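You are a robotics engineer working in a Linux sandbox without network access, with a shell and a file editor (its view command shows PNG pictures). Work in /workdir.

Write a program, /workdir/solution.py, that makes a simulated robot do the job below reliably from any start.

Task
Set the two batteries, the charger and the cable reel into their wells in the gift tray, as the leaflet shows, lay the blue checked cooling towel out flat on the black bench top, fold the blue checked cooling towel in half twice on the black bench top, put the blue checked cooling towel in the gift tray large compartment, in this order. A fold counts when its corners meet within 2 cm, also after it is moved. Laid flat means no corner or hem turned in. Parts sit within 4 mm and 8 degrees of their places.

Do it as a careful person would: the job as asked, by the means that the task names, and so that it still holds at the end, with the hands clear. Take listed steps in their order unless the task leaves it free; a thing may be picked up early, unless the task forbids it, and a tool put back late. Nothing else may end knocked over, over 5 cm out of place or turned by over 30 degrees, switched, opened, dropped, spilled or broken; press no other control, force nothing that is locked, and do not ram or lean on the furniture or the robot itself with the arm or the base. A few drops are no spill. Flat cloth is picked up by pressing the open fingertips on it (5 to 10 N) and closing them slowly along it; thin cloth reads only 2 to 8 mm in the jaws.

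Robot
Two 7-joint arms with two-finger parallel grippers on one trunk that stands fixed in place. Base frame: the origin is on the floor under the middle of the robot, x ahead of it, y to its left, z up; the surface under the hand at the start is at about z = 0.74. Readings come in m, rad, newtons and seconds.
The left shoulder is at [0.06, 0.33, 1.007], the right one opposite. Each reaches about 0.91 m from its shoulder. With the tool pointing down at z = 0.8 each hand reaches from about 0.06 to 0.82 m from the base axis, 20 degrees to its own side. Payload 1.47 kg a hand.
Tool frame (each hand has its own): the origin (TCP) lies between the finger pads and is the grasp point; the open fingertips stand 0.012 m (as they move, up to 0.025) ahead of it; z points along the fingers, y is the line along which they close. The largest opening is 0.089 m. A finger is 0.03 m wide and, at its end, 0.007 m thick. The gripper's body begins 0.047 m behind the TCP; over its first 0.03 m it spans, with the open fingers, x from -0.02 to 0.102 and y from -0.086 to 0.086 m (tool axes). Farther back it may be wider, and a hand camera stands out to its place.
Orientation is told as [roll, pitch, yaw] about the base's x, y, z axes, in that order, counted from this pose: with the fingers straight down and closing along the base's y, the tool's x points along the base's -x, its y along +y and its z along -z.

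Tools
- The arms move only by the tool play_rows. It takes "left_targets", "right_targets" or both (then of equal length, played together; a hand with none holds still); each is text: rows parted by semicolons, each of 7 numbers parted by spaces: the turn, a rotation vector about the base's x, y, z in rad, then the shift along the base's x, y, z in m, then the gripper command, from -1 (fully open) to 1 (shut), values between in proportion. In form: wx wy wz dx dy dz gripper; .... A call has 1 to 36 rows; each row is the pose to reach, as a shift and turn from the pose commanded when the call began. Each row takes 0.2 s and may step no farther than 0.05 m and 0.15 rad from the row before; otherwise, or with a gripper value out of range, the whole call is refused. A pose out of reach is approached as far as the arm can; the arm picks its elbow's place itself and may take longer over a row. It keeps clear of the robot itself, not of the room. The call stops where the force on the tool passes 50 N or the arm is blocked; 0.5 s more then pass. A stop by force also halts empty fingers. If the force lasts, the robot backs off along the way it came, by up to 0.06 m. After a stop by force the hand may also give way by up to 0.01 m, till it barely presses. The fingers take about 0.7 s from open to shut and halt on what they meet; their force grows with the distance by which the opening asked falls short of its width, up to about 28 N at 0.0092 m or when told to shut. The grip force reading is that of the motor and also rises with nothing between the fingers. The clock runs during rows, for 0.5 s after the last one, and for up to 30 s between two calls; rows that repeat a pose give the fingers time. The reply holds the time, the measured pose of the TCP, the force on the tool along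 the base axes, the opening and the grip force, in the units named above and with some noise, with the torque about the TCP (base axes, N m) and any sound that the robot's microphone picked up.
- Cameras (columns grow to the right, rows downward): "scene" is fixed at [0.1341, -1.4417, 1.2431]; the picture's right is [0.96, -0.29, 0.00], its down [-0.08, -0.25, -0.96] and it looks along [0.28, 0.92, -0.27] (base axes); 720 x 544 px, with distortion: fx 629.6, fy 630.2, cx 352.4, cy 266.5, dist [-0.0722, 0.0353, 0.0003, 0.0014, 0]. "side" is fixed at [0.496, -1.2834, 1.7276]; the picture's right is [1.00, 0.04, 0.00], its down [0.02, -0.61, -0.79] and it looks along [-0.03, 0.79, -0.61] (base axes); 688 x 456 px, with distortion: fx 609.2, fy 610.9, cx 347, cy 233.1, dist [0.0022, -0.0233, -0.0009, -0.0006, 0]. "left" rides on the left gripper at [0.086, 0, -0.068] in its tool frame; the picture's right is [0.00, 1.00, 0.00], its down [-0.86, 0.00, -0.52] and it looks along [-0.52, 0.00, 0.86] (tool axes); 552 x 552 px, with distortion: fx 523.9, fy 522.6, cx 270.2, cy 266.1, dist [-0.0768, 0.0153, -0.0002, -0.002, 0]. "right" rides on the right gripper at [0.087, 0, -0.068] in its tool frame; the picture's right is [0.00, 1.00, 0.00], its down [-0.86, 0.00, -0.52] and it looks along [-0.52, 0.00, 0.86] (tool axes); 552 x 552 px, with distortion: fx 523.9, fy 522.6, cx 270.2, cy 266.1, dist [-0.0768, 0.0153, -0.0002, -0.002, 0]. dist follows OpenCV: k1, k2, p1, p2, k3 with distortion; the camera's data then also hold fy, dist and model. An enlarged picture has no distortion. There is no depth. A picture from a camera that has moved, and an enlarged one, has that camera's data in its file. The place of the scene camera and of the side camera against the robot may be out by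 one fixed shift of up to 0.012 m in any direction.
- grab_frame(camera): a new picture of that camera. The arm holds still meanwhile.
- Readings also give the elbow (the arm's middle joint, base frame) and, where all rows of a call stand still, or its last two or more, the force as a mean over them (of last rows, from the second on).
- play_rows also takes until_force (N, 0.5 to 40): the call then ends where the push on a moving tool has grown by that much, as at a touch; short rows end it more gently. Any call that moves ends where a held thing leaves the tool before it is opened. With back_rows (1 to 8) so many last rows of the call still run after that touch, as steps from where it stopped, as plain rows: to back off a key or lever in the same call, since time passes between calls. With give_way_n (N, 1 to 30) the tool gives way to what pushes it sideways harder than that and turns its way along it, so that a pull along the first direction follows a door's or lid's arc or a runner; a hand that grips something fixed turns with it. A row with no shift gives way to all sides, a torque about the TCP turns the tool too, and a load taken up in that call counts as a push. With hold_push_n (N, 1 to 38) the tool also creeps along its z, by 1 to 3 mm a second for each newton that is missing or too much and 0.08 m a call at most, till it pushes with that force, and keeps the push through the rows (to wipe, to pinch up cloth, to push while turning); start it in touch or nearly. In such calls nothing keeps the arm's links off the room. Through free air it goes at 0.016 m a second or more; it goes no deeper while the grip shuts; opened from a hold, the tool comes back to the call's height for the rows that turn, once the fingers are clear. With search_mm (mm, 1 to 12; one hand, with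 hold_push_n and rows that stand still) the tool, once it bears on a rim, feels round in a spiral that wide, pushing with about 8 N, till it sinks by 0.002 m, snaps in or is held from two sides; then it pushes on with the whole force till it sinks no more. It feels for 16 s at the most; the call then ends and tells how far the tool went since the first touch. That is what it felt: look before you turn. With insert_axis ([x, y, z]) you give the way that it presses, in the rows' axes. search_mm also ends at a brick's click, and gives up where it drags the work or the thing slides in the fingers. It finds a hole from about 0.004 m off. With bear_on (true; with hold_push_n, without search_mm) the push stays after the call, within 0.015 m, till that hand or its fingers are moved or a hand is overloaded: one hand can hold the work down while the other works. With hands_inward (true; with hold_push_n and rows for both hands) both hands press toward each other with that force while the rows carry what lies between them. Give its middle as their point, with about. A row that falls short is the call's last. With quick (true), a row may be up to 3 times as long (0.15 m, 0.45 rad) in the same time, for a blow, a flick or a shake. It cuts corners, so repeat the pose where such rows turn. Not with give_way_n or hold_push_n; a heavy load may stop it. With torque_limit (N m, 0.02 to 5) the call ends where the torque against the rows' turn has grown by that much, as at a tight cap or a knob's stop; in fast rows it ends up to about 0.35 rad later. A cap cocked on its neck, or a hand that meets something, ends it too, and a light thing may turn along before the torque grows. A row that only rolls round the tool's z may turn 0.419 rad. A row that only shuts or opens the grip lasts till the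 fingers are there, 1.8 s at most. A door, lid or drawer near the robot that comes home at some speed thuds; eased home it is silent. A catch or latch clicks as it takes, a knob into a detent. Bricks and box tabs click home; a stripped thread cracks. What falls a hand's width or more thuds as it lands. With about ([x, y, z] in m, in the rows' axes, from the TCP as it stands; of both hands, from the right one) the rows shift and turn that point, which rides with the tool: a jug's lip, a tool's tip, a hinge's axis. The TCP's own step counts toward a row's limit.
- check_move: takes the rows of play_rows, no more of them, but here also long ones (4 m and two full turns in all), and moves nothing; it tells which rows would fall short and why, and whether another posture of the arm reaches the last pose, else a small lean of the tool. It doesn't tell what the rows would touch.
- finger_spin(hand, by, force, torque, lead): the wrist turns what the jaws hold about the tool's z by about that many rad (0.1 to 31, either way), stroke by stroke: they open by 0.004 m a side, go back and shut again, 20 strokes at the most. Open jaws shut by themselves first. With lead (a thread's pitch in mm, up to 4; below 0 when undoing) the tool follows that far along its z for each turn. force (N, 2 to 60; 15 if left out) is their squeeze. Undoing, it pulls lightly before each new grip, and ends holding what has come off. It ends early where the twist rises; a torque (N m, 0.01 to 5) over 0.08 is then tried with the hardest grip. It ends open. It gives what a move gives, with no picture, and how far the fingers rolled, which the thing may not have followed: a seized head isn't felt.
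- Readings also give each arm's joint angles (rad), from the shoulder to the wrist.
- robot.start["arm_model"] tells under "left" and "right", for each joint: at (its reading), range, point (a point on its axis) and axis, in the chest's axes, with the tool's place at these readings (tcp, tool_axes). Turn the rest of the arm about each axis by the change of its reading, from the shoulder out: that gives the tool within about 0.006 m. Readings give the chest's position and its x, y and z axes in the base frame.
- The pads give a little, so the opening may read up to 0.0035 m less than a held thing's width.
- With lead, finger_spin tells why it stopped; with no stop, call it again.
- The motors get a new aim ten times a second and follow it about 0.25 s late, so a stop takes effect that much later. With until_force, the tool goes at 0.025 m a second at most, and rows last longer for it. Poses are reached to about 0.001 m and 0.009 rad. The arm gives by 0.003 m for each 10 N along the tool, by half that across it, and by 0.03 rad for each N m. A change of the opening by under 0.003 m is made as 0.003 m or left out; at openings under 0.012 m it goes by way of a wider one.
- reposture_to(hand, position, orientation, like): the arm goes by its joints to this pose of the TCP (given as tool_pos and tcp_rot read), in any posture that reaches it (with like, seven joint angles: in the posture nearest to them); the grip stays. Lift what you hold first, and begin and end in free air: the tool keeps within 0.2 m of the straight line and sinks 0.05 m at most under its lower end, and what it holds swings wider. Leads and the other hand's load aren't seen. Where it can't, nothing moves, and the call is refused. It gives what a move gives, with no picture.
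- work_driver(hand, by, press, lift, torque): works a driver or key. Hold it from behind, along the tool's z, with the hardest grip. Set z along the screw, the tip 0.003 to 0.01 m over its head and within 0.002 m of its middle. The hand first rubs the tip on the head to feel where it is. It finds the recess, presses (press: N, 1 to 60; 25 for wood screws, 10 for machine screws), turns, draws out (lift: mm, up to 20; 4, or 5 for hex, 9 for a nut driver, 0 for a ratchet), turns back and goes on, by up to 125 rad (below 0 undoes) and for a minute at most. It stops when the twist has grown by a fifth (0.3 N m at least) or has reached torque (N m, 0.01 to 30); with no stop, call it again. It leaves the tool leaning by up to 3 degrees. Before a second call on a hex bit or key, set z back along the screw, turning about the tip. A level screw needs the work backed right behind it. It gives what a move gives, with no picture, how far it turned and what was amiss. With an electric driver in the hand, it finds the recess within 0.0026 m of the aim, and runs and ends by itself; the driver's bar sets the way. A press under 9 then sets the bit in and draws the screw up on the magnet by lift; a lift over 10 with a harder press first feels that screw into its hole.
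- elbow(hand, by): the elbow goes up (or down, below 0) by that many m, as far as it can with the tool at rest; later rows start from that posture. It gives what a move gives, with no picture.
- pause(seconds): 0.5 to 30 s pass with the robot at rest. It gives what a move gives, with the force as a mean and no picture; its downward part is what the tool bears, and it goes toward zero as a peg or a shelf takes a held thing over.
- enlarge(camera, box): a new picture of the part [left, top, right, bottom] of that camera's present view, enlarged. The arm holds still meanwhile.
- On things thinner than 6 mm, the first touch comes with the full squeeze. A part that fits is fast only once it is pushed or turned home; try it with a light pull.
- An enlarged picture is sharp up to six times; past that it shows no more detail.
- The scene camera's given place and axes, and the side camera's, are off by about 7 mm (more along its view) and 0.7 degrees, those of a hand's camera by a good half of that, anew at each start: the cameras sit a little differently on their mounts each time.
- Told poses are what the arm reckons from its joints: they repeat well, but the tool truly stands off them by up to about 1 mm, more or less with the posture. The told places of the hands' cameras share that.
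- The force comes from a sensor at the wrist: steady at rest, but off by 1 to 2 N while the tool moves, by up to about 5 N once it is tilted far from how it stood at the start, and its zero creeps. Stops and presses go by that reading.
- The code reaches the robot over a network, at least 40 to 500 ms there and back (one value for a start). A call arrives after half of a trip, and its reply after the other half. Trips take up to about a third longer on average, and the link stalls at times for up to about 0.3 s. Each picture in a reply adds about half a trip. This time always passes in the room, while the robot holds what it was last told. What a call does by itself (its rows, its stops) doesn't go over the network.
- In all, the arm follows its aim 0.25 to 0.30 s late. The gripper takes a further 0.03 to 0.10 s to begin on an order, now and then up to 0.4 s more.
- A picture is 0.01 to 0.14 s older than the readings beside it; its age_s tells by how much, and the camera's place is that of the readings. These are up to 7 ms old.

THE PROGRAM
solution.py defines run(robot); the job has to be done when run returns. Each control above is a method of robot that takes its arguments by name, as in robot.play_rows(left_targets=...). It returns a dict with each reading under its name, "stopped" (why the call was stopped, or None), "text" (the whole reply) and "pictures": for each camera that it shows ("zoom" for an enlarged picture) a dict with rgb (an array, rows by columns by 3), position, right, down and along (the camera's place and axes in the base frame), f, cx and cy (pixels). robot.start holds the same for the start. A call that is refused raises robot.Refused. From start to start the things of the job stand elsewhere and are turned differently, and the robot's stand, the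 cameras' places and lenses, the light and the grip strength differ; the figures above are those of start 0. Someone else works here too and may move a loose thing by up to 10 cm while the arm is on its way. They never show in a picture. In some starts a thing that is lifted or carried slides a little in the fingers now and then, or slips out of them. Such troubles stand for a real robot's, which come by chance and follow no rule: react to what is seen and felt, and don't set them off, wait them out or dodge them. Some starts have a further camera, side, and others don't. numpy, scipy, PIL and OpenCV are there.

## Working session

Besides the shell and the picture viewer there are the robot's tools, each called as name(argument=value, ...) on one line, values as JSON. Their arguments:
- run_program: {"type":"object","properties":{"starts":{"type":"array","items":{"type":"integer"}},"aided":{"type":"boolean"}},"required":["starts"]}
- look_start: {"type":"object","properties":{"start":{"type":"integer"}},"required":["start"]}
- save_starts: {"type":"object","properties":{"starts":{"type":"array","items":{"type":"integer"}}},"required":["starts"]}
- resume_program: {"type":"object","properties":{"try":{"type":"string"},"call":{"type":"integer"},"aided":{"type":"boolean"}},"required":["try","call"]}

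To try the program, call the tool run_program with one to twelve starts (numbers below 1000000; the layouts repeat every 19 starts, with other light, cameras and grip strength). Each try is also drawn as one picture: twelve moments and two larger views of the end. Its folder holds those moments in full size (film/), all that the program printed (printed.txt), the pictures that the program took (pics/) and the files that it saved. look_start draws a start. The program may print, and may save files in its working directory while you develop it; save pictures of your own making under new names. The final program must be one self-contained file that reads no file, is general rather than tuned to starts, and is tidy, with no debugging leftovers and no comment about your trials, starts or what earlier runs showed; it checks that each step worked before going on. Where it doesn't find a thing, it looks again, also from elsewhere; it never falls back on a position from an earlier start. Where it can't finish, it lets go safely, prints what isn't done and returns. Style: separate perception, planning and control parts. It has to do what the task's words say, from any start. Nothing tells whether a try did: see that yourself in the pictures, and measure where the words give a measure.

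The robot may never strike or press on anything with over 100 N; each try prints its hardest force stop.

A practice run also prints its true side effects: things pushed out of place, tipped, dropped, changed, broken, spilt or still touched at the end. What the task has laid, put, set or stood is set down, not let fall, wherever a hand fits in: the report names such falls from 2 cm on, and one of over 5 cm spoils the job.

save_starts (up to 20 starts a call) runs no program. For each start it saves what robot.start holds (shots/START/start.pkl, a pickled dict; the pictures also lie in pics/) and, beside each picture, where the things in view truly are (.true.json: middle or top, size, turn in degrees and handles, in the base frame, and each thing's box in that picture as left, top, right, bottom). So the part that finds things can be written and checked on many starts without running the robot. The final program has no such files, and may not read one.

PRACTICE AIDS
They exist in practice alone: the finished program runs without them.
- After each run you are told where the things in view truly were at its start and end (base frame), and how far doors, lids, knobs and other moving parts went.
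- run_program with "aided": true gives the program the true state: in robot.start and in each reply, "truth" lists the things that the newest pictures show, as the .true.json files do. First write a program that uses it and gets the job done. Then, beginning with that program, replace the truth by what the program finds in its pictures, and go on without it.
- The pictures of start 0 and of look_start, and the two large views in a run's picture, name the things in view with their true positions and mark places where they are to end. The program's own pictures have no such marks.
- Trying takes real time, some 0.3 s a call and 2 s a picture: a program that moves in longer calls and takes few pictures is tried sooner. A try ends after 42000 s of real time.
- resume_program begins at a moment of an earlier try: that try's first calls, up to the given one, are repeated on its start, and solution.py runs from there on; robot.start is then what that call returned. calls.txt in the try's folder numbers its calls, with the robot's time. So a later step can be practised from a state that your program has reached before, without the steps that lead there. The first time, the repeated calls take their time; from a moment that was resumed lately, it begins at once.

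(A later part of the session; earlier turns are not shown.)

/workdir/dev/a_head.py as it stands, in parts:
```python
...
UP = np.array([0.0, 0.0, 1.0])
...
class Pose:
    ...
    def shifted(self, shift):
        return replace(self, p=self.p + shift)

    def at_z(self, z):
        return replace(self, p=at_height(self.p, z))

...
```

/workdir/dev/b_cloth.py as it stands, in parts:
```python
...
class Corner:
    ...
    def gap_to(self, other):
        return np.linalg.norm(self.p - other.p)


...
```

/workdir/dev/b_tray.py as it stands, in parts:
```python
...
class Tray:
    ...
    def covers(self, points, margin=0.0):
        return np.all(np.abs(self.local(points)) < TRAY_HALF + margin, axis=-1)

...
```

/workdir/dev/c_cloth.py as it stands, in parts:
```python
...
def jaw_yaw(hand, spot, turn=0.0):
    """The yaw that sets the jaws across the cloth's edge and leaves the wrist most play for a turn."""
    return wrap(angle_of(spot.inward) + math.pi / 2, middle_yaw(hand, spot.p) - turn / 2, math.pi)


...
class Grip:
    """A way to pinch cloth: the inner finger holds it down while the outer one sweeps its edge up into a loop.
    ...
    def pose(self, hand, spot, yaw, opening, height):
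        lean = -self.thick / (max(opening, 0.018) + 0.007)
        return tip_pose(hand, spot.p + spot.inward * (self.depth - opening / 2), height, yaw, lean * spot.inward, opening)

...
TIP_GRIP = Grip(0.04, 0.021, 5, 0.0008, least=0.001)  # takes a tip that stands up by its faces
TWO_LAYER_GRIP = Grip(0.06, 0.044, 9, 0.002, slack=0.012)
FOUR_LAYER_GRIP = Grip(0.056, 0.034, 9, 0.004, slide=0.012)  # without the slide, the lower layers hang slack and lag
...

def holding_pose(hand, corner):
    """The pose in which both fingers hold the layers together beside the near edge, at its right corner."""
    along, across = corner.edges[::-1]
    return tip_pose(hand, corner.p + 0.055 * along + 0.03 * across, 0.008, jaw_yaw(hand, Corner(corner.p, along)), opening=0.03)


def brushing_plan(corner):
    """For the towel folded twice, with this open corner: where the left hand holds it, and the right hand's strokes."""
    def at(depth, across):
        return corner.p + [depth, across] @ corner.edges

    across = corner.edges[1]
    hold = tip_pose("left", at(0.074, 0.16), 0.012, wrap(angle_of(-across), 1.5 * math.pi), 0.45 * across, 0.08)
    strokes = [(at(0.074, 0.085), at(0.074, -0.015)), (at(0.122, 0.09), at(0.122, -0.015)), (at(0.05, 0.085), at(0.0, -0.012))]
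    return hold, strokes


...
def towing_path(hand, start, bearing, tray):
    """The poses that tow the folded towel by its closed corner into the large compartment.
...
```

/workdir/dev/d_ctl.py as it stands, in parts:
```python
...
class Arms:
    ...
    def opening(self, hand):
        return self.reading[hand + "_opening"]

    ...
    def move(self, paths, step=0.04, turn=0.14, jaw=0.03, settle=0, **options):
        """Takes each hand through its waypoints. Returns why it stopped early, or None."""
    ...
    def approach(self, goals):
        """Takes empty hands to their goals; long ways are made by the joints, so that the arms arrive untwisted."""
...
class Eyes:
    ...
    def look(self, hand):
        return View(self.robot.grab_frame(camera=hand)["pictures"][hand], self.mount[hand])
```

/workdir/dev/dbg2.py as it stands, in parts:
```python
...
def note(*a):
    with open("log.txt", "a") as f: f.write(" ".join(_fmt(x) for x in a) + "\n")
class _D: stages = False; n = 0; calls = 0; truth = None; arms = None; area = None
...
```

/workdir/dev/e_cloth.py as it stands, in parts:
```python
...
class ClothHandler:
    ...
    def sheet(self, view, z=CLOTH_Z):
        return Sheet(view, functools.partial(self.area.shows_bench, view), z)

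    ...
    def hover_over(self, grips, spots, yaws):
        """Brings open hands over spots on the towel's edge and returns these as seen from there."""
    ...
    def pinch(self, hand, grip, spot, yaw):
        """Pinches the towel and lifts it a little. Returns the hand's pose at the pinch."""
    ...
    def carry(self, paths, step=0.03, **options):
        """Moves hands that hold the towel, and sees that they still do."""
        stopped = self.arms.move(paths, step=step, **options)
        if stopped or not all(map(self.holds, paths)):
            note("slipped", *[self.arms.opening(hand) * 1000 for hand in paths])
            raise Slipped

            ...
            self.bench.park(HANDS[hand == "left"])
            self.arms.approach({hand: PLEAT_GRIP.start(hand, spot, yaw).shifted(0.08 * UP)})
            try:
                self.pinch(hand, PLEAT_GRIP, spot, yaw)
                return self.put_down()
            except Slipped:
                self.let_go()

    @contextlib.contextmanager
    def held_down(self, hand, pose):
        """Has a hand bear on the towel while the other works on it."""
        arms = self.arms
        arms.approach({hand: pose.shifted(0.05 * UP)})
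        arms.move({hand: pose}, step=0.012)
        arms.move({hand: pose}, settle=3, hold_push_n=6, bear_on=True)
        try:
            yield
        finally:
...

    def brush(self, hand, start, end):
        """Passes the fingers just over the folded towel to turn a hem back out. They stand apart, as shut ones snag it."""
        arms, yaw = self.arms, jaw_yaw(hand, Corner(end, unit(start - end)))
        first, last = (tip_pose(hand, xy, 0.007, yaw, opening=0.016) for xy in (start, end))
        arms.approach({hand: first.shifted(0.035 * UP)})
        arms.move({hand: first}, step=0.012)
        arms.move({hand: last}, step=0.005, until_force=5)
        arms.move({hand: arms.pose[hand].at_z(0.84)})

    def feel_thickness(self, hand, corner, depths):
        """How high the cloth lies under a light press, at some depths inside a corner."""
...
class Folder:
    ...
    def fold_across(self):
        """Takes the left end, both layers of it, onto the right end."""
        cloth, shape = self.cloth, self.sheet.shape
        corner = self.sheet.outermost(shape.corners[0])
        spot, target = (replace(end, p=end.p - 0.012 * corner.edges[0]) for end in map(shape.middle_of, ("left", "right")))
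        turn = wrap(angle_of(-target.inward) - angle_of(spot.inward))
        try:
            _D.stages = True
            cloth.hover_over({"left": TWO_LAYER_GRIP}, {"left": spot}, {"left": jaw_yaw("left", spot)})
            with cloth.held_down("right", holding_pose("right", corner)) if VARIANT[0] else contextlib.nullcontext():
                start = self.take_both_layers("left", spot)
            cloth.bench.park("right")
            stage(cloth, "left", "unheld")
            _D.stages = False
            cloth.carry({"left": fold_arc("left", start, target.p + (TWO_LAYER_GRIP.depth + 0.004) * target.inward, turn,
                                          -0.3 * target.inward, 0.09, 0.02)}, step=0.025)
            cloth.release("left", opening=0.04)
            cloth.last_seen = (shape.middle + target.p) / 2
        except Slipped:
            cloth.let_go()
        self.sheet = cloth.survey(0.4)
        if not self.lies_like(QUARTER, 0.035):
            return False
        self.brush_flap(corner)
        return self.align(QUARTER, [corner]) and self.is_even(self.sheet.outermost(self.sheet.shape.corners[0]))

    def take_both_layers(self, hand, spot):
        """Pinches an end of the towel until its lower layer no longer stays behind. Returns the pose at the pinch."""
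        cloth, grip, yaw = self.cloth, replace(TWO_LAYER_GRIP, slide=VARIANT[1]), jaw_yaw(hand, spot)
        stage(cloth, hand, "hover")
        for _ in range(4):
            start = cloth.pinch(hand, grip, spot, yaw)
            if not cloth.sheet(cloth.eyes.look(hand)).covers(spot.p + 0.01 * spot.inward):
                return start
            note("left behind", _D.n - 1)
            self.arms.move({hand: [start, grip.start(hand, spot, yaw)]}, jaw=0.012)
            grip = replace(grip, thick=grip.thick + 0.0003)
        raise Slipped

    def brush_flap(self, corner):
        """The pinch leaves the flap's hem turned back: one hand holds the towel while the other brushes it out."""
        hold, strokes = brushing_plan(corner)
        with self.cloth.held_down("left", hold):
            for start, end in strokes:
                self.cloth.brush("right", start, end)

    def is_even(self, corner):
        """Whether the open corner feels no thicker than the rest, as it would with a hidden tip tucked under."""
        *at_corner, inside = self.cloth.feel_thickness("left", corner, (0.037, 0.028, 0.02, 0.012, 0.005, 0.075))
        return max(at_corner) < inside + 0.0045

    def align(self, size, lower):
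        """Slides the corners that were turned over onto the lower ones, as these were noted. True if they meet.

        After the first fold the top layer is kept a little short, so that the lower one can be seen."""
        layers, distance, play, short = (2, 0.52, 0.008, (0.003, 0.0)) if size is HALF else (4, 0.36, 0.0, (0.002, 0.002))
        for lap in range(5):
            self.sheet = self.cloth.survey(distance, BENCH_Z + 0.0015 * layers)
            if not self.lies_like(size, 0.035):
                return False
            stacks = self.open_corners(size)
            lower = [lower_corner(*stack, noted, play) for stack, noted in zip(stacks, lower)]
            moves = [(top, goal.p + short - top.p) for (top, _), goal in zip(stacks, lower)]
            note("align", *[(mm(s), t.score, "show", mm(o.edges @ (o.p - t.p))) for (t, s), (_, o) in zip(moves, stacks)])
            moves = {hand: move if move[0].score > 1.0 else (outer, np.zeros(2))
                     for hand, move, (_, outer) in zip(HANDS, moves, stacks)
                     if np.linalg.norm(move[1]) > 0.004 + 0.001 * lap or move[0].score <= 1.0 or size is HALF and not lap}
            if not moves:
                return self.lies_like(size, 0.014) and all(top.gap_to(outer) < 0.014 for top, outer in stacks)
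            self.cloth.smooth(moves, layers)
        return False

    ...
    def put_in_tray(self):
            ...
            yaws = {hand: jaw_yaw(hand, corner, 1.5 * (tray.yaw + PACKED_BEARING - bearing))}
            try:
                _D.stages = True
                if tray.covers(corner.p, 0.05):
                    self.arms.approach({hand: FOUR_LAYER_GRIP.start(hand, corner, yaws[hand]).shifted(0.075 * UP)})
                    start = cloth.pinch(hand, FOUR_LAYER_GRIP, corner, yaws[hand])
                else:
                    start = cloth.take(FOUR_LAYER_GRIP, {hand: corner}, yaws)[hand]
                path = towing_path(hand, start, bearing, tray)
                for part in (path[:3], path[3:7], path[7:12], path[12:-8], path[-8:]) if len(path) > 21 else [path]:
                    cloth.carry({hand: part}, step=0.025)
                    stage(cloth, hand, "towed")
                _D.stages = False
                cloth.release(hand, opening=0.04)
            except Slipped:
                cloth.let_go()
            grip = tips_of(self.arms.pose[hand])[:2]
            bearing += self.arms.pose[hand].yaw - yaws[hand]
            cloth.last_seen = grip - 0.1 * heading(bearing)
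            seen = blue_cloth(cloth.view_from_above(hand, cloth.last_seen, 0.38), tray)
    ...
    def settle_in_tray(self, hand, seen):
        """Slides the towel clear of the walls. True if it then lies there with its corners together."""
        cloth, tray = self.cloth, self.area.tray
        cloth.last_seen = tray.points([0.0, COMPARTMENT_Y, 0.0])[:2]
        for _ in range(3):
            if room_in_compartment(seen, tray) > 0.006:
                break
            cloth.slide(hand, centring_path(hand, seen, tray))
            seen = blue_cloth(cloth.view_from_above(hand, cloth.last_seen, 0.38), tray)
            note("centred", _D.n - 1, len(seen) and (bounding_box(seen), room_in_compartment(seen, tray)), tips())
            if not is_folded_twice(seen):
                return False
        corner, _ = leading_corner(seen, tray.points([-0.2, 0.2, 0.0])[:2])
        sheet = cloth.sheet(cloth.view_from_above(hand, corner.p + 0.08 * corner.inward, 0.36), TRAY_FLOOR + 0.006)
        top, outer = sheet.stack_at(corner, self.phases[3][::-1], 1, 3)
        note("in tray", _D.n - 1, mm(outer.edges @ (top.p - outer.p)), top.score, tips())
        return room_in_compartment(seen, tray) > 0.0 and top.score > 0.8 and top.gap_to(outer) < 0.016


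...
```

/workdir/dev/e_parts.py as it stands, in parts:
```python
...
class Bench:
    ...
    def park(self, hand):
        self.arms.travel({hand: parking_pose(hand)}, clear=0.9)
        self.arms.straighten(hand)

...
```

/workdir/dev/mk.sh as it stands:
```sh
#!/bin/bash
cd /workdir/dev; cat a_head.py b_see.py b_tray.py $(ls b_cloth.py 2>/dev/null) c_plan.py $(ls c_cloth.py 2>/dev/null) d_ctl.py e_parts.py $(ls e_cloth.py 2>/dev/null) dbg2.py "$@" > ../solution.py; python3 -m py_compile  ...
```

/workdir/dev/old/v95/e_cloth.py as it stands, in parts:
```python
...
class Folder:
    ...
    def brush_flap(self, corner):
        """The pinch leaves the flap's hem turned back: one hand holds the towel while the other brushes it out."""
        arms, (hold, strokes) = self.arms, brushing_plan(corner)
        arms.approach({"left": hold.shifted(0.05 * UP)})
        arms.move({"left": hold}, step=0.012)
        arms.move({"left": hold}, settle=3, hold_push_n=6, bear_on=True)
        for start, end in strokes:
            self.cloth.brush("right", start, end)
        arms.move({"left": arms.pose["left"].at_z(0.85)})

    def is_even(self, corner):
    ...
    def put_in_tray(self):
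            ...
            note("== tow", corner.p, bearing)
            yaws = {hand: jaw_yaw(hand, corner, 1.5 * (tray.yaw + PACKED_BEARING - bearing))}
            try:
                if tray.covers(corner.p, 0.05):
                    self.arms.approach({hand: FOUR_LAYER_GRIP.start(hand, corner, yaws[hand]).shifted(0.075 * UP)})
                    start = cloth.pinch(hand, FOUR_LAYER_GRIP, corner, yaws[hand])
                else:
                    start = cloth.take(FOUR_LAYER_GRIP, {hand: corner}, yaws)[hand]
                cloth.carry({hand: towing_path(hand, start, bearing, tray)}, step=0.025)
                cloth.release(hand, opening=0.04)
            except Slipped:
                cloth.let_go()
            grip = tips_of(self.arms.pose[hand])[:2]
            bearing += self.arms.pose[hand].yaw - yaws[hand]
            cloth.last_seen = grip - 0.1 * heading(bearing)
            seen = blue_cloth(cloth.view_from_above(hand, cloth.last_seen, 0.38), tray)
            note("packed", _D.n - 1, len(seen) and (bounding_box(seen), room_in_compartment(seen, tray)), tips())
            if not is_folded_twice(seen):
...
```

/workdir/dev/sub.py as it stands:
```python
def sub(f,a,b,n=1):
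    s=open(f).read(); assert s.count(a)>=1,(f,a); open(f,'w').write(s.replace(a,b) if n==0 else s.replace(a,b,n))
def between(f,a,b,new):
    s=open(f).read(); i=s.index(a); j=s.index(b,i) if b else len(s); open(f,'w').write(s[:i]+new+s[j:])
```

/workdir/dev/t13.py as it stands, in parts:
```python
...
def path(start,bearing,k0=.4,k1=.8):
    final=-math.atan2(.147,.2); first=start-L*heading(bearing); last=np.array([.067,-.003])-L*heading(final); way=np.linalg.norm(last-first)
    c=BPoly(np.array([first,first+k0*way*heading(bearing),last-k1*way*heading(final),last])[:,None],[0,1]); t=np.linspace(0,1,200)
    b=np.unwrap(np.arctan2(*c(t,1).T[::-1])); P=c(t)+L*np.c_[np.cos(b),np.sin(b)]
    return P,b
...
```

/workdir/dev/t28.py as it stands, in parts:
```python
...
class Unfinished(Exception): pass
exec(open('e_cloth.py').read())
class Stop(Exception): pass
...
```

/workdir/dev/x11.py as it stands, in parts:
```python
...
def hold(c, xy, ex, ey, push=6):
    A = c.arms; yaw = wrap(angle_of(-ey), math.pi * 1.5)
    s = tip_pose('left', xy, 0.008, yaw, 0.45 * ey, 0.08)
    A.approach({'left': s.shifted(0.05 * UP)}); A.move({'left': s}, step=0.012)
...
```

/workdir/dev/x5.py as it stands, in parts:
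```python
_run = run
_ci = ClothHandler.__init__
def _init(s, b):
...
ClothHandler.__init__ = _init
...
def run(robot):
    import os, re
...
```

View /workdir/v/a.jpg

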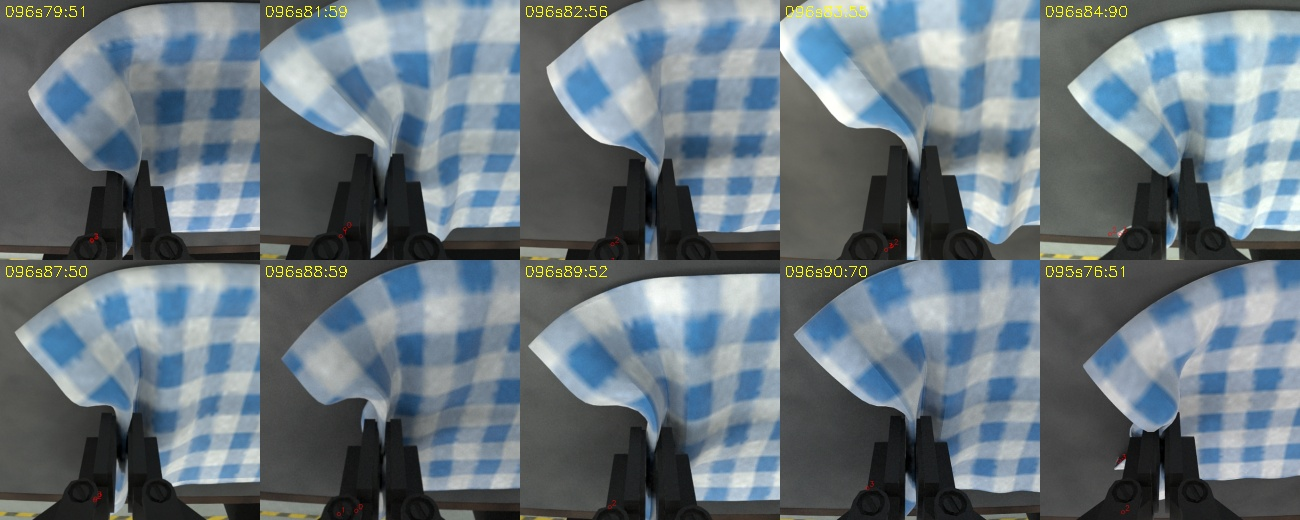

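```bash
cd /workdir/dev; for d in ../runs/09[2456]_start*; do awk -v n="$(basename $d | cut -c2-3,10-)" '/^survey.*SPREAD/{s=$NF} /^align/{a=$0} /^feel/{gsub(/[][]/," "); if(NF==4) printf "%s S%s tip-mid %.1f tip-in %.1f max-in %.1f", n,s,$2-$3,$2-$4,($2>$3?$2:$3)-$4; else printf "%s S%s tip-mid %.1f tip-in %.1f max-in %.1f",n,s,$4-$2,$4-$7,($2>$4?$2:$4)-$7; sub(/.*show/,"show",a); printf "  %s",a; f=1} /^in tray/{g=$0; sub(/^in tray [0-9]+ /,"",g); sub(/\] .*/,"]",g); printf "  tray %s S%s",g,$NF} END{if(f) print ""}' $d/log.txt; done
```

```text
9231 S10 tip-mid -0.5 tip-in 0.9 max-in 1.4  align ([-3  0] 1.395)  tray [2 6] S10
9232 S25 tip-mid -1.1 tip-in 0.2 max-in 1.3  align ([0 2] 1.426)  tray [6 9] S28
9236 S9 tip-mid -0.2 tip-in 1.2 max-in 1.4  align ([-4 -3] 1.421)  tray [6 3] S8
9450 S26 tip-mid -0.9 tip-in 0.2 max-in 1.1  align ([ 0 -1] 1.421)  tray [2 5] S25
9451 S11 tip-mid -0.2 tip-in 1.4 max-in 1.6  align ([-3 -3] 1.412)  tray [6 5] S13
9454 S9 tip-mid -0.2 tip-in 1.4 max-in 1.6  align ([ 0 -5] 1.414)  tray [2 3] S9
9455 S15 tip-mid -0.3 tip-in 0.8 max-in 1.1  align ([ 0 -1] 1.439)  tray [1 3] S17
9456 S10 tip-mid -0.4 tip-in 1.2 max-in 1.6  align ([ 0 -3] 1.351)  tray [5 5] S14
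9457 S20 tip-mid -0.5 tip-in 0.8 max-in 1.3  align ([ 0 -3] 1.434)  tray [0 6] S21
9458 S9 tip-mid -0.2 tip-in 1.4 max-in 1.6  align ([ 0 -3] 1.421)  tray [1 5] S9
9460 S11 tip-mid -0.5 tip-in 1.0 max-in 1.5  align ([-3 -3] 1.416)  tray [1 5] S9
9461 S15 tip-mid -0.6 tip-in 1.0 max-in 1.6  align ([ 0 -5] 1.450)  tray [4 3] S16
9567 S9 tip-mid 0.2 tip-in 1.6 max-in 1.6  show [-5 -4])  tray [6 7] S9
9568 S11 tip-mid -0.3 tip-in 1.4 max-in 1.7  show [-4 -3])  tray [4 3] S13
9569 S16 tip-mid -0.6 tip-in 0.7 max-in 1.3  show [-6 -4])  tray [7 3] S16
9570 S14 tip-mid -0.1 tip-in 1.4 max-in 1.5  show [-2 -3])  tray [16  8] S25
9571 S31 tip-mid -1.3 tip-in -0.3 max-in 1.0  show [ -3 -11])  tray [8 8] S30
9573 S16 tip-mid 0.0 tip-in 1.6 max-in 1.6  show [-3 -2])  tray [26  2] S32
9574 S19 tip-mid -0.2 tip-in 1.0 max-in 1.2  show [-5 -7])  tray [4 7] S16
9575 S12 tip-mid -0.2 tip-in 1.3 max-in 1.5  show [-4 -2])  tray [5 3] S13
9577 S21 tip-mid -0.7 tip-in 0.8 max-in 1.5  show [-3 -5])  tray [ 4 11] S22
9578 S25 tip-mid -0.9 tip-in 0.3 max-in 1.2  show [-9 -8])  tray [11  5] S25
9679 S9 tip-mid -0.3 tip-in 1.5 max-in 1.8  show [-4 -1])  tray [2 2] S8
9681 S7 tip-mid -0.2 tip-in 1.5 max-in 1.7  show [-2 -5])  tray [2 4] S6
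9682 S12 tip-mid -0.1 tip-in 1.1 max-in 1.2  show [-2 -6])  tray [1 3] S12
9683 S11 tip-mid -0.4 tip-in 1.2 max-in 1.6  show [-4 -4])  tray [6 6] S9
9684 S8 tip-mid -0.1 tip-in 1.4 max-in 1.5  show [-5 -1])  tray [2 3] S9
9687 S14 tip-mid 0.1 tip-in 1.4 max-in 1.4  show [-2 -3])  tray [0 4] S15
9688 S9 tip-mid -0.2 tip-in 1.3 max-in 1.5  show [ -2 -10])  tray [3 4] S9
9689 S9 tip-mid 0.0 tip-in 1.1 max-in 1.1  show [-1 -5])  tray [1 5] S9
9690 S15 tip-mid -0.1 tip-in 1.6 max-in 1.7  show [-2 -3])  tray [ 1 -1] S18
```

```bash
cd /workdir/dev; mkdir -p old/v96 && cp a_head.py b_*.py c_*.py d_ctl.py e_*.py dbg2.py x5.py old/v96/; cat > /tmp/p.py <<'E'
from sub import *
import re
f='e_cloth.py'
s=open(f).read(); s=re.sub(r'\n +(stage\(|_D\.stages).*','',s); open(f,'w').write(s)
sub(f,'''            cloth.hover_over({"left": TWO_LAYER_GRIP}, {"left": spot}, {"left": jaw_yaw("left", spot)})
            with cloth.held_down("right", holding_pose("right", corner)) if VARIANT[0] else contextlib.nullcontext():
                start = self.take_both_layers("left", spot)
            cloth.bench.park("right")
''','''            start = self.take_both_layers("left", spot)
''')
between(f,'''    def take_both_layers''','''    def brush_flap''','''    def take_both_layers(self, hand, spot):
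        """Pinches an end of the towel until the jaws are full and no layer stays behind. Returns the pose at the pinch."""
        cloth, grip, yaw = self.cloth, TWO_LAYER_GRIP, jaw_yaw(hand, spot)
        cloth.hover_over({hand: grip}, {hand: spot}, {hand: yaw})
        for _ in range(4):
            with contextlib.suppress(Slipped):
                start = cloth.pinch(hand, grip, spot, yaw)
                note("lifted", self.arms.opening(hand) * 1000)
                if self.arms.opening(hand) > 0.0032 and not cloth.sheet(cloth.eyes.look(hand)).covers(spot.p + 0.01 * spot.inward):
                    return start
                note("left behind", _D.n - 1)
                self.arms.move({hand: [start, grip.start(hand, spot, yaw)]}, jaw=0.012)
            grip = replace(grip, thick=grip.thick + 0.0003)
        raise Slipped

''')
between(f,'''    def is_even''','''    def align''','''    def is_even(self, corner):
        """Whether the open corner feels as it should: a hidden layer that ends short makes it thin, a tucked one thick."""
        behind, tip, inside = self.cloth.feel_thickness("left", corner, (0.037, 0.02, 0.075))
        return tip > (behind + inside) / 2 + 0.00015 and max(tip, behind) < inside + 0.003

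''')
sub(f,'''                path = towing_path(hand, start, bearing, tray)
                for part in (path[:3], path[3:7], path[7:12], path[12:-8], path[-8:]) if len(path) > 21 else [path]:
                    cloth.carry({hand: part}, step=0.025)
''','''                cloth.carry({hand: towing_path(hand, start, bearing, tray)}, step=0.025)
''')
sub(f,'top.score > 0.8 and top.gap_to(outer) < 0.016','top.score > 0.8 and top.gap_to(outer) < 0.015')
between(f,'''    @contextlib.contextmanager
    def held_down''','''    def brush(''','')
sub(f,'''        hold, strokes = brushing_plan(corner)
        with self.cloth.held_down("left", hold):
            for start, end in strokes:
                self.cloth.brush("right", start, end)
''','''        arms, (hold, strokes) = self.arms, brushing_plan(corner)
        arms.approach({"left": hold.shifted(0.05 * UP)})
        arms.move({"left": hold}, step=0.012)
        arms.move({"left": hold}, settle=3, hold_push_n=6, bear_on=True)
        for start, end in strokes:
            self.cloth.brush("right", start, end)
        arms.move({"left": arms.pose["left"].at_z(0.85)})
''')
f='c_cloth.py'
between(f,'def holding_pose','def brushing_plan','')
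sub(f,'Grip(0.06, 0.044, 9, 0.002, slack=0.012)','Grip(0.06, 0.044, 9, 0.002, slide=0.005, slack=0.012)  # a taut lift would drag the top layer')
E
PYTHONPATH=. python3 /tmp/p.py; df -h /workdir | tail -1; cat e_parts.py
```

```text
/dev/vda        252G   12G   70G  14% /


# ---------------------------------------------------------------- the job: getting to know the bench

class Unfinished(Exception):
    """A step that could not be done."""


class Bench:
    """The robot at the bench, and what it has seen there."""

    def __init__(self, robot):
        self.arms, self.eyes = Arms(robot), Eyes(robot)
        self.tray = None
        self.parts = []

    def park(self, hand):
        self.arms.travel({hand: parking_pose(hand)}, clear=0.9)
        self.arms.straighten(hand)

    def withdraw(self):
        """Sets down whatever a hand may still hold and takes both hands clear."""
        arms = self.arms
        for hand in HANDS:
            pose = arms.pose[hand]
            if arms.opening(hand) > pose.opening + (0.008 if pose.opening else 0.0004):
                arms.move({hand: within_reach(hand, pose.at_z(0.78))}, step=0.01, until_force=4)
                arms.move({hand: arms.pose[hand].but(opening=min(arms.opening(hand) + 0.02, FULL_OPENING))}, settle=2)
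            self.park(hand)

    def look_at(self, hand, xy, distance):
        """A picture of a spot on the bench from above, or None where the arm cannot take one."""
        target = at_height(xy, BENCH_Z)
        pose = (viewpoint(hand, target, distance, SIDE[hand] * math.pi, self.tray)
                or viewpoint(hand, target, distance, middle_yaw(hand, target), self.tray))
        if pose is None:
            return None
        if self.arms.pose[hand].opening == 0:
            pose.opening = 0.0
        self.arms.travel({hand: pose}, clear=0.86)
        return self.eyes.look(hand)

    def locate_tray(self):
        """Searches for the tray, then measures it from straight above."""
        spots = [] if self.tray is None else [self.tray.centre]
        for xy in spots + [(0.5, -0.3), (0.65, -0.3), (0.5, -0.55), (0.5, -0.05), (0.35, -0.3)]:
            view = self.look_at("right", xy, 0.55)
            tray = view and find_tray(view)
            view = tray and self.look_at("right", tray.centre + [0.0, -0.02], 0.45)
            tray = view and find_tray(view)
            if tray:
                self.tray = tray
                return
        raise Unfinished("the gift tray was not found")

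    def find_edge(self):
        """How far ahead the bench begins."""
        for xy in ((0.35, 0.0), (0.45, -0.1), (0.3, 0.1)):
            view = self.look_at("right", xy, 0.45)
            edge = view and find_bench_edge(view)
            if edge:
                return edge
        raise Unfinished("the bench's edge was not found")

    def note_parts(self, view, kinds=(BATTERY, CHARGER, REEL)):
        seen = [part for kind in kinds for part in find_parts(view, kind, self.tray)]
        self.parts = seen + [old for old in self.parts if all(old.gap_to(new) > 0.025 for new in seen)]
        return seen

    def search_parts(self, enough):
        """Looks over the bench, nearer and nearer, until `enough` holds for the parts seen."""
        near = [(-0.12, -0.08), (-0.12, 0.17), (-0.08, 0.4), (-0.1, -0.25), (0.0, 0.0), (0.12, 0.45), (-0.15, 0.62)]
        for distance, shift in ((0.5, (0.0, 0.0)), (0.36, (-0.04, 0.1)), (0.42, (0.05, -0.06))):
            for spot in near:
                if enough(self.parts):
                    return True
                xy = self.tray.points(at_height(np.add(spot, shift), 0.0))
                view = xy[1] < 0.3 and self.look_at("right", xy, distance)
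                if view:
                    self.note_parts(view)
        return enough(self.parts)

    def calibrate(self, hand):
        """Finds how a hand's camera sits on its mount, from several views of one resting part."""
        for _ in range(3):
            plans = [(calibration_poses(hand, part.p, self.tray), part) for part in self.parts if part.kind is not CHARGER]
            poses, part = max(plans, key=lambda plan: len(plan[0]) + 0.5 * (plan[1].kind is REEL), default=([], None))
            sightings = []
            for pose in poses:
                self.arms.travel({hand: pose}, clear=0.86)
                view = self.eyes.look(hand)
                seen = [new for new in self.note_parts(view, [part.kind]) if new.gap_to(part) < 0.03]
                sightings += [(view.picture, new) for new in seen[:1]]
            if len(sightings) < max(2, len(poses) - 2):
                self.parts = [other for other in self.parts if other is not part]
                continue
            mount, misfits = fit_mount(sightings)
            if np.median(misfits) < 1.0 and misfits.max() < 3.0:
                self.eyes.mount[hand] = mount
                return

    def get_to_know(self):
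        self.park("left")
        self.locate_tray()
        self.search_parts(lambda parts: len(parts) >= len(WELLS))
        self.calibrate("right")
        self.park("right")
        self.calibrate("left")
        self.park("left")
        self.locate_tray()


# ---------------------------------------------------------------- the job: parts into their wells

class PartSetter:
    """Sets the parts into their wells with the right hand."""
    hand = "right"

    def __init__(self, bench):
        self.bench, self.arms, self.eyes = bench, bench.arms, bench.eyes
        self.filled, self.troubled = [], False

    @property
    def seated(self):
        return [self.bench.tray.seat(well) for well in self.filled]

    def set_all(self):
        for _ in range(3):
            for well in WELLS:
                if well not in self.filled:
                    self.fill(well)
            if self.troubled:  # a part that fell may have knocked another
                self.filled = list(filter(self.is_seated, WELLS))
            if len(self.filled) == len(WELLS):
                return
        raise Unfinished("the parts do not stay in their wells")

    def fill(self, well):
        for _ in range(10):
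            if self.troubled and self.clear_tray(well) or self.try_to_set(well):
                self.filled.append(well)
                return
            self.troubled = True
        raise Unfinished("the %s is not in its well" % well[0].name)

    def try_to_set(self, well):
        part = self.hover_over(well[0])
        held = part and self.pick_up(part)
        return bool(held) and self.insert(held, well) and self.is_seated(well)

    def hover_over(self, kind):
        """Brings the open hand just above a loose part and returns the part once it is seen at rest there."""
        bench, part, searches = self.bench, None, 0
        for _ in range(10):
            if part is None:
                searches += 1
                if not bench.search_parts(lambda parts: any(part.kind is kind for part in parts)):
                    return None
                part, lift = next(part for part in bench.parts if part.kind is kind), 0.07
            grasp = grasp_pose(self.hand, part, bench.tray, bench.parts)
            if searches % 3 == 0:
                grasp = from_other_side(self.hand, grasp, bench.tray)
            self.arms.travel({self.hand: grasp.shifted(lift * UP).but(opening=FULL_OPENING)}, clear=grasp.p[2] + lift)
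            view = self.eyes.look(self.hand)
            bench.parts = [other for other in bench.parts if other is not part]
            seen = min(bench.note_parts(view, [kind]), key=part.gap_to, default=None)
            if seen and lift < 0.05 and seen.gap_to(part) < 0.002:
                return pointed_right_way(view, seen)
            lift = 0.04 if seen and seen.gap_to(part) < 0.02 else 0.07
            part = seen
        return None

    def lower(self, goal, guarded=0.024):
        """Lowers the hand, for the last part of the way by touch. Returns how far above the goal it stopped."""
        arms, hand = self.arms, self.hand
        arms.move({hand: goal.at_z(min(goal.p[2] + guarded, arms.pose[hand].p[2]))}, step=0.02)
        arms.move({hand: goal}, step=0.003, until_force=3.5)
        return arms.pose[hand].p[2] - goal.p[2]

    def grip_at(self, grasp, shut_to, rise=0.0):
        """Lowers the open fingers to a grasp and shuts them. False if they were held up or have caught nothing."""
        arms, hand = self.arms, self.hand
        short = self.lower(grasp, 0.028)
        if short > 0.007:
            return False
        arms.move({hand: grasp.shifted((rise + 1.3 * max(short, 0.0)) * UP).but(opening=shut_to)}, jaw=0.012, settle=1)
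        return self.holds()

    def holds(self):
        return self.arms.opening(self.hand) > self.arms.pose[self.hand].opening + 0.008

    def let_go(self, rise=0.06):
        arms, hand = self.arms, self.hand
        arms.move({hand: arms.pose[hand].but(opening=min(arms.opening(hand) + 0.007, FULL_OPENING))}, jaw=0.1, settle=1)
        arms.move({hand: arms.pose[hand].shifted(rise * UP)}, step=0.02)

    def pick_up(self, part):
        """Grips and lifts a part. Returns it as it hangs in the hand, or None."""
        arms, hand, kind = self.arms, self.hand, part.kind
        grasp = grasp_pose(hand, part, self.bench.tray, self.bench.parts)
        grasp.yaw = wrap(grasp.yaw, arms.pose[hand].yaw, math.pi)
        if self.grip_at(grasp, max(kind.width - 0.02, 0.0)) and abs(arms.opening(hand) - kind.width) < 0.005:
            before = arms.pose[hand]
            self.bench.parts = [other for other in self.bench.parts if other.gap_to(part) > 0.02]
            arms.move({hand: before.shifted(CARRY_LIFT * UP)}, step=0.025)
            if self.holds():
                return carried(replace(part, yaw=before.yaw) if kind is REEL else part, before, arms.pose[hand])
        self.let_go()
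        return None

    def insert(self, held, well):
        """Carries the held part to its well and lets it in. A part that will not go in is set aside."""
        arms, hand, bench = self.arms, self.hand, self.bench
        at, depth = arms.pose[hand], WELL_RIM + 0.001 + fingertip_lead(held.kind.width)
        for aside in ((0, 0), (0, 0.0018), (0.002, 0), (-0.002, 0), (0, -0.0018)):
            arms.travel({hand: pose_to_set(hand, at, held, bench.tray.seat(well)).at_z(at.p[2])}, clear=at.p[2])
            tray = refine_tray(self.eyes.look(hand), bench.tray, 0.005)
            check_held(carried(held, at, arms.pose[hand]), tray, bench.tray, arms.opening(hand))
            if tray.quality < 0.13 or not self.holds():
                break
            bench.tray = replace(bench.tray, centre=bench.tray.centre + (tray.seat(well).p - bench.tray.seat(well).p)[:2])
            short = self.lower(pose_to_set(hand, at, held, tray.seat(well)).shifted(at_height(aside, 0.0)).at_z(depth))
            note("lowered", short * 1000, arms.force(hand))
            if short < 0.002 and self.holds():
                self.let_go(0.025)
                return True
            arms.move({hand: arms.pose[hand].at_z(at.p[2])}, step=0.02)
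            if short > 0.0075:  # higher than a bracket would hold it: it has slid in the fingers
                break
        self.set_aside(held.kind, CARRY_LIFT)
        return False

    def set_aside(self, kind, lift):
        """Sets a held part, whose underside is at most `lift` over the bench, down at a clear place."""
        arms, hand = self.arms, self.hand
        spot, now = spare_spot(self.bench.tray, self.bench.parts), arms.pose[hand]
        if self.holds():
            arms.travel({hand: now.but(p=at_height(spot, now.p[2]), yaw=np.clip(now.yaw, -5.0, 0.0))})
        if self.holds():
            self.lower(arms.pose[hand].shifted(-(lift + 0.002) * UP), lift)
            self.bench.parts.insert(0, Part(kind, at_height(spot, BENCH_Z + kind.height / 2), now.yaw))
        self.let_go()

    def is_seated(self, well):
        """Feels the top of what is in a well: a part that rests on the brackets stands too high."""
        arms, hand, seat = self.arms, self.hand, self.bench.tray.seat(well)
        goal = upright_pose(hand, seat.p[:2], TRAY_FLOOR + seat.kind.height - 0.004, seat.yaw, 0.0, self.bench.tray)
        goal.yaw = wrap(goal.yaw, arms.pose[hand].yaw, math.pi)
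        arms.travel({hand: goal.shifted(0.03 * UP)}, clear=goal.p[2] + 0.03)
        error = self.lower(goal) - 0.004
        arms.move({hand: arms.pose[hand].at_z(0.83)})
        note("seated", error * 1000)
        return abs(error) < 0.002

    def look_for_stray(self, kind):
        bench, outline, xy = self.bench, None, self.bench.tray.centre
        for distance in (0.5, 0.3):
            view = bench.look_at(self.hand, xy, distance)
            closer = view and find_stray(view, kind, bench.tray, self.seated)
            note("stray", _D.n - 1, closer is not None and bounding_box(closer), true_part(kind, xy))
            if closer is None:
                break
            outline, xy = closer, bounding_box(closer)[0]
        return outline

    def clear_tray(self, well):
        """Takes out a part that has come to lie in the tray or at its wall. True if it lies in its well instead."""
        bench, kind = self.bench, well[0]
        bench.locate_tray()
        for attempt in range(9):
            outline = self.look_for_stray(kind)
            if outline is None:
                break
            if np.linalg.norm(bounding_box(outline)[0] - bench.tray.seat(well).p[:2]) < 0.003 and self.is_seated(well):
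                return True
            others = self.seated + [part for part in bench.parts if part.kind is not kind]
            grasps = stray_grasps(self.hand, kind, outline, bench.tray, others)[:2]
            if attempt % 3 >= len(grasps):
                self.drag(outline)
            elif self.take_out(kind, grasps[attempt % 3]):
                break
        return False

    def take_out(self, kind, grasp):
        arms, hand = self.arms, self.hand
        arms.travel({hand: grasp.at_z(0.83)}, clear=0.83)
        shut_to = max(grasp.opening - 0.038, 0.0)
        if self.grip_at(grasp, shut_to, fingertip_lead(shut_to) - fingertip_lead(grasp.opening)):
            tips = arms.pose[hand].p[2] - fingertip_lead(arms.opening(hand))
            arms.move({hand: arms.pose[hand].shifted(0.036 * UP)}, step=0.02)
            note("taken", arms.opening(hand), tips, true_part(kind, grasp.p))
            if self.holds():
                self.set_aside(kind, tips + 0.036 - BENCH_Z - 0.003)
                return True
        self.let_go()
        return False

    def drag(self, outline):
        """Presses lightly on a part that the fingers cannot get round and draws it away from the walls."""
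        arms, hand, tray = self.arms, self.hand, self.bench.tray
        middle, lie, _, _ = bounding_box(outline)
        x, y = tray.local(middle)
        toward = tray.points([0.0, WELLS_Y if y < DIVIDER_Y else COMPARTMENT_Y, 0.0])[:2] - middle
        goal = upright_pose(hand, middle, TRAY_FLOOR + 0.01, lie, 0.0, tray)
        arms.travel({hand: goal.at_z(0.84)}, clear=0.84)
        self.lower(goal, 0.05)
        shift = unit(toward) * (0.03 if tray.covers(middle) else -0.03)
        arms.move({hand: arms.pose[hand].shifted(at_height(shift, 0.0))}, step=0.004, hold_push_n=3)
        note("dragged", arms.pose[hand].p, arms.force(hand))
        arms.move({hand: arms.pose[hand].at_z(0.84)})
```

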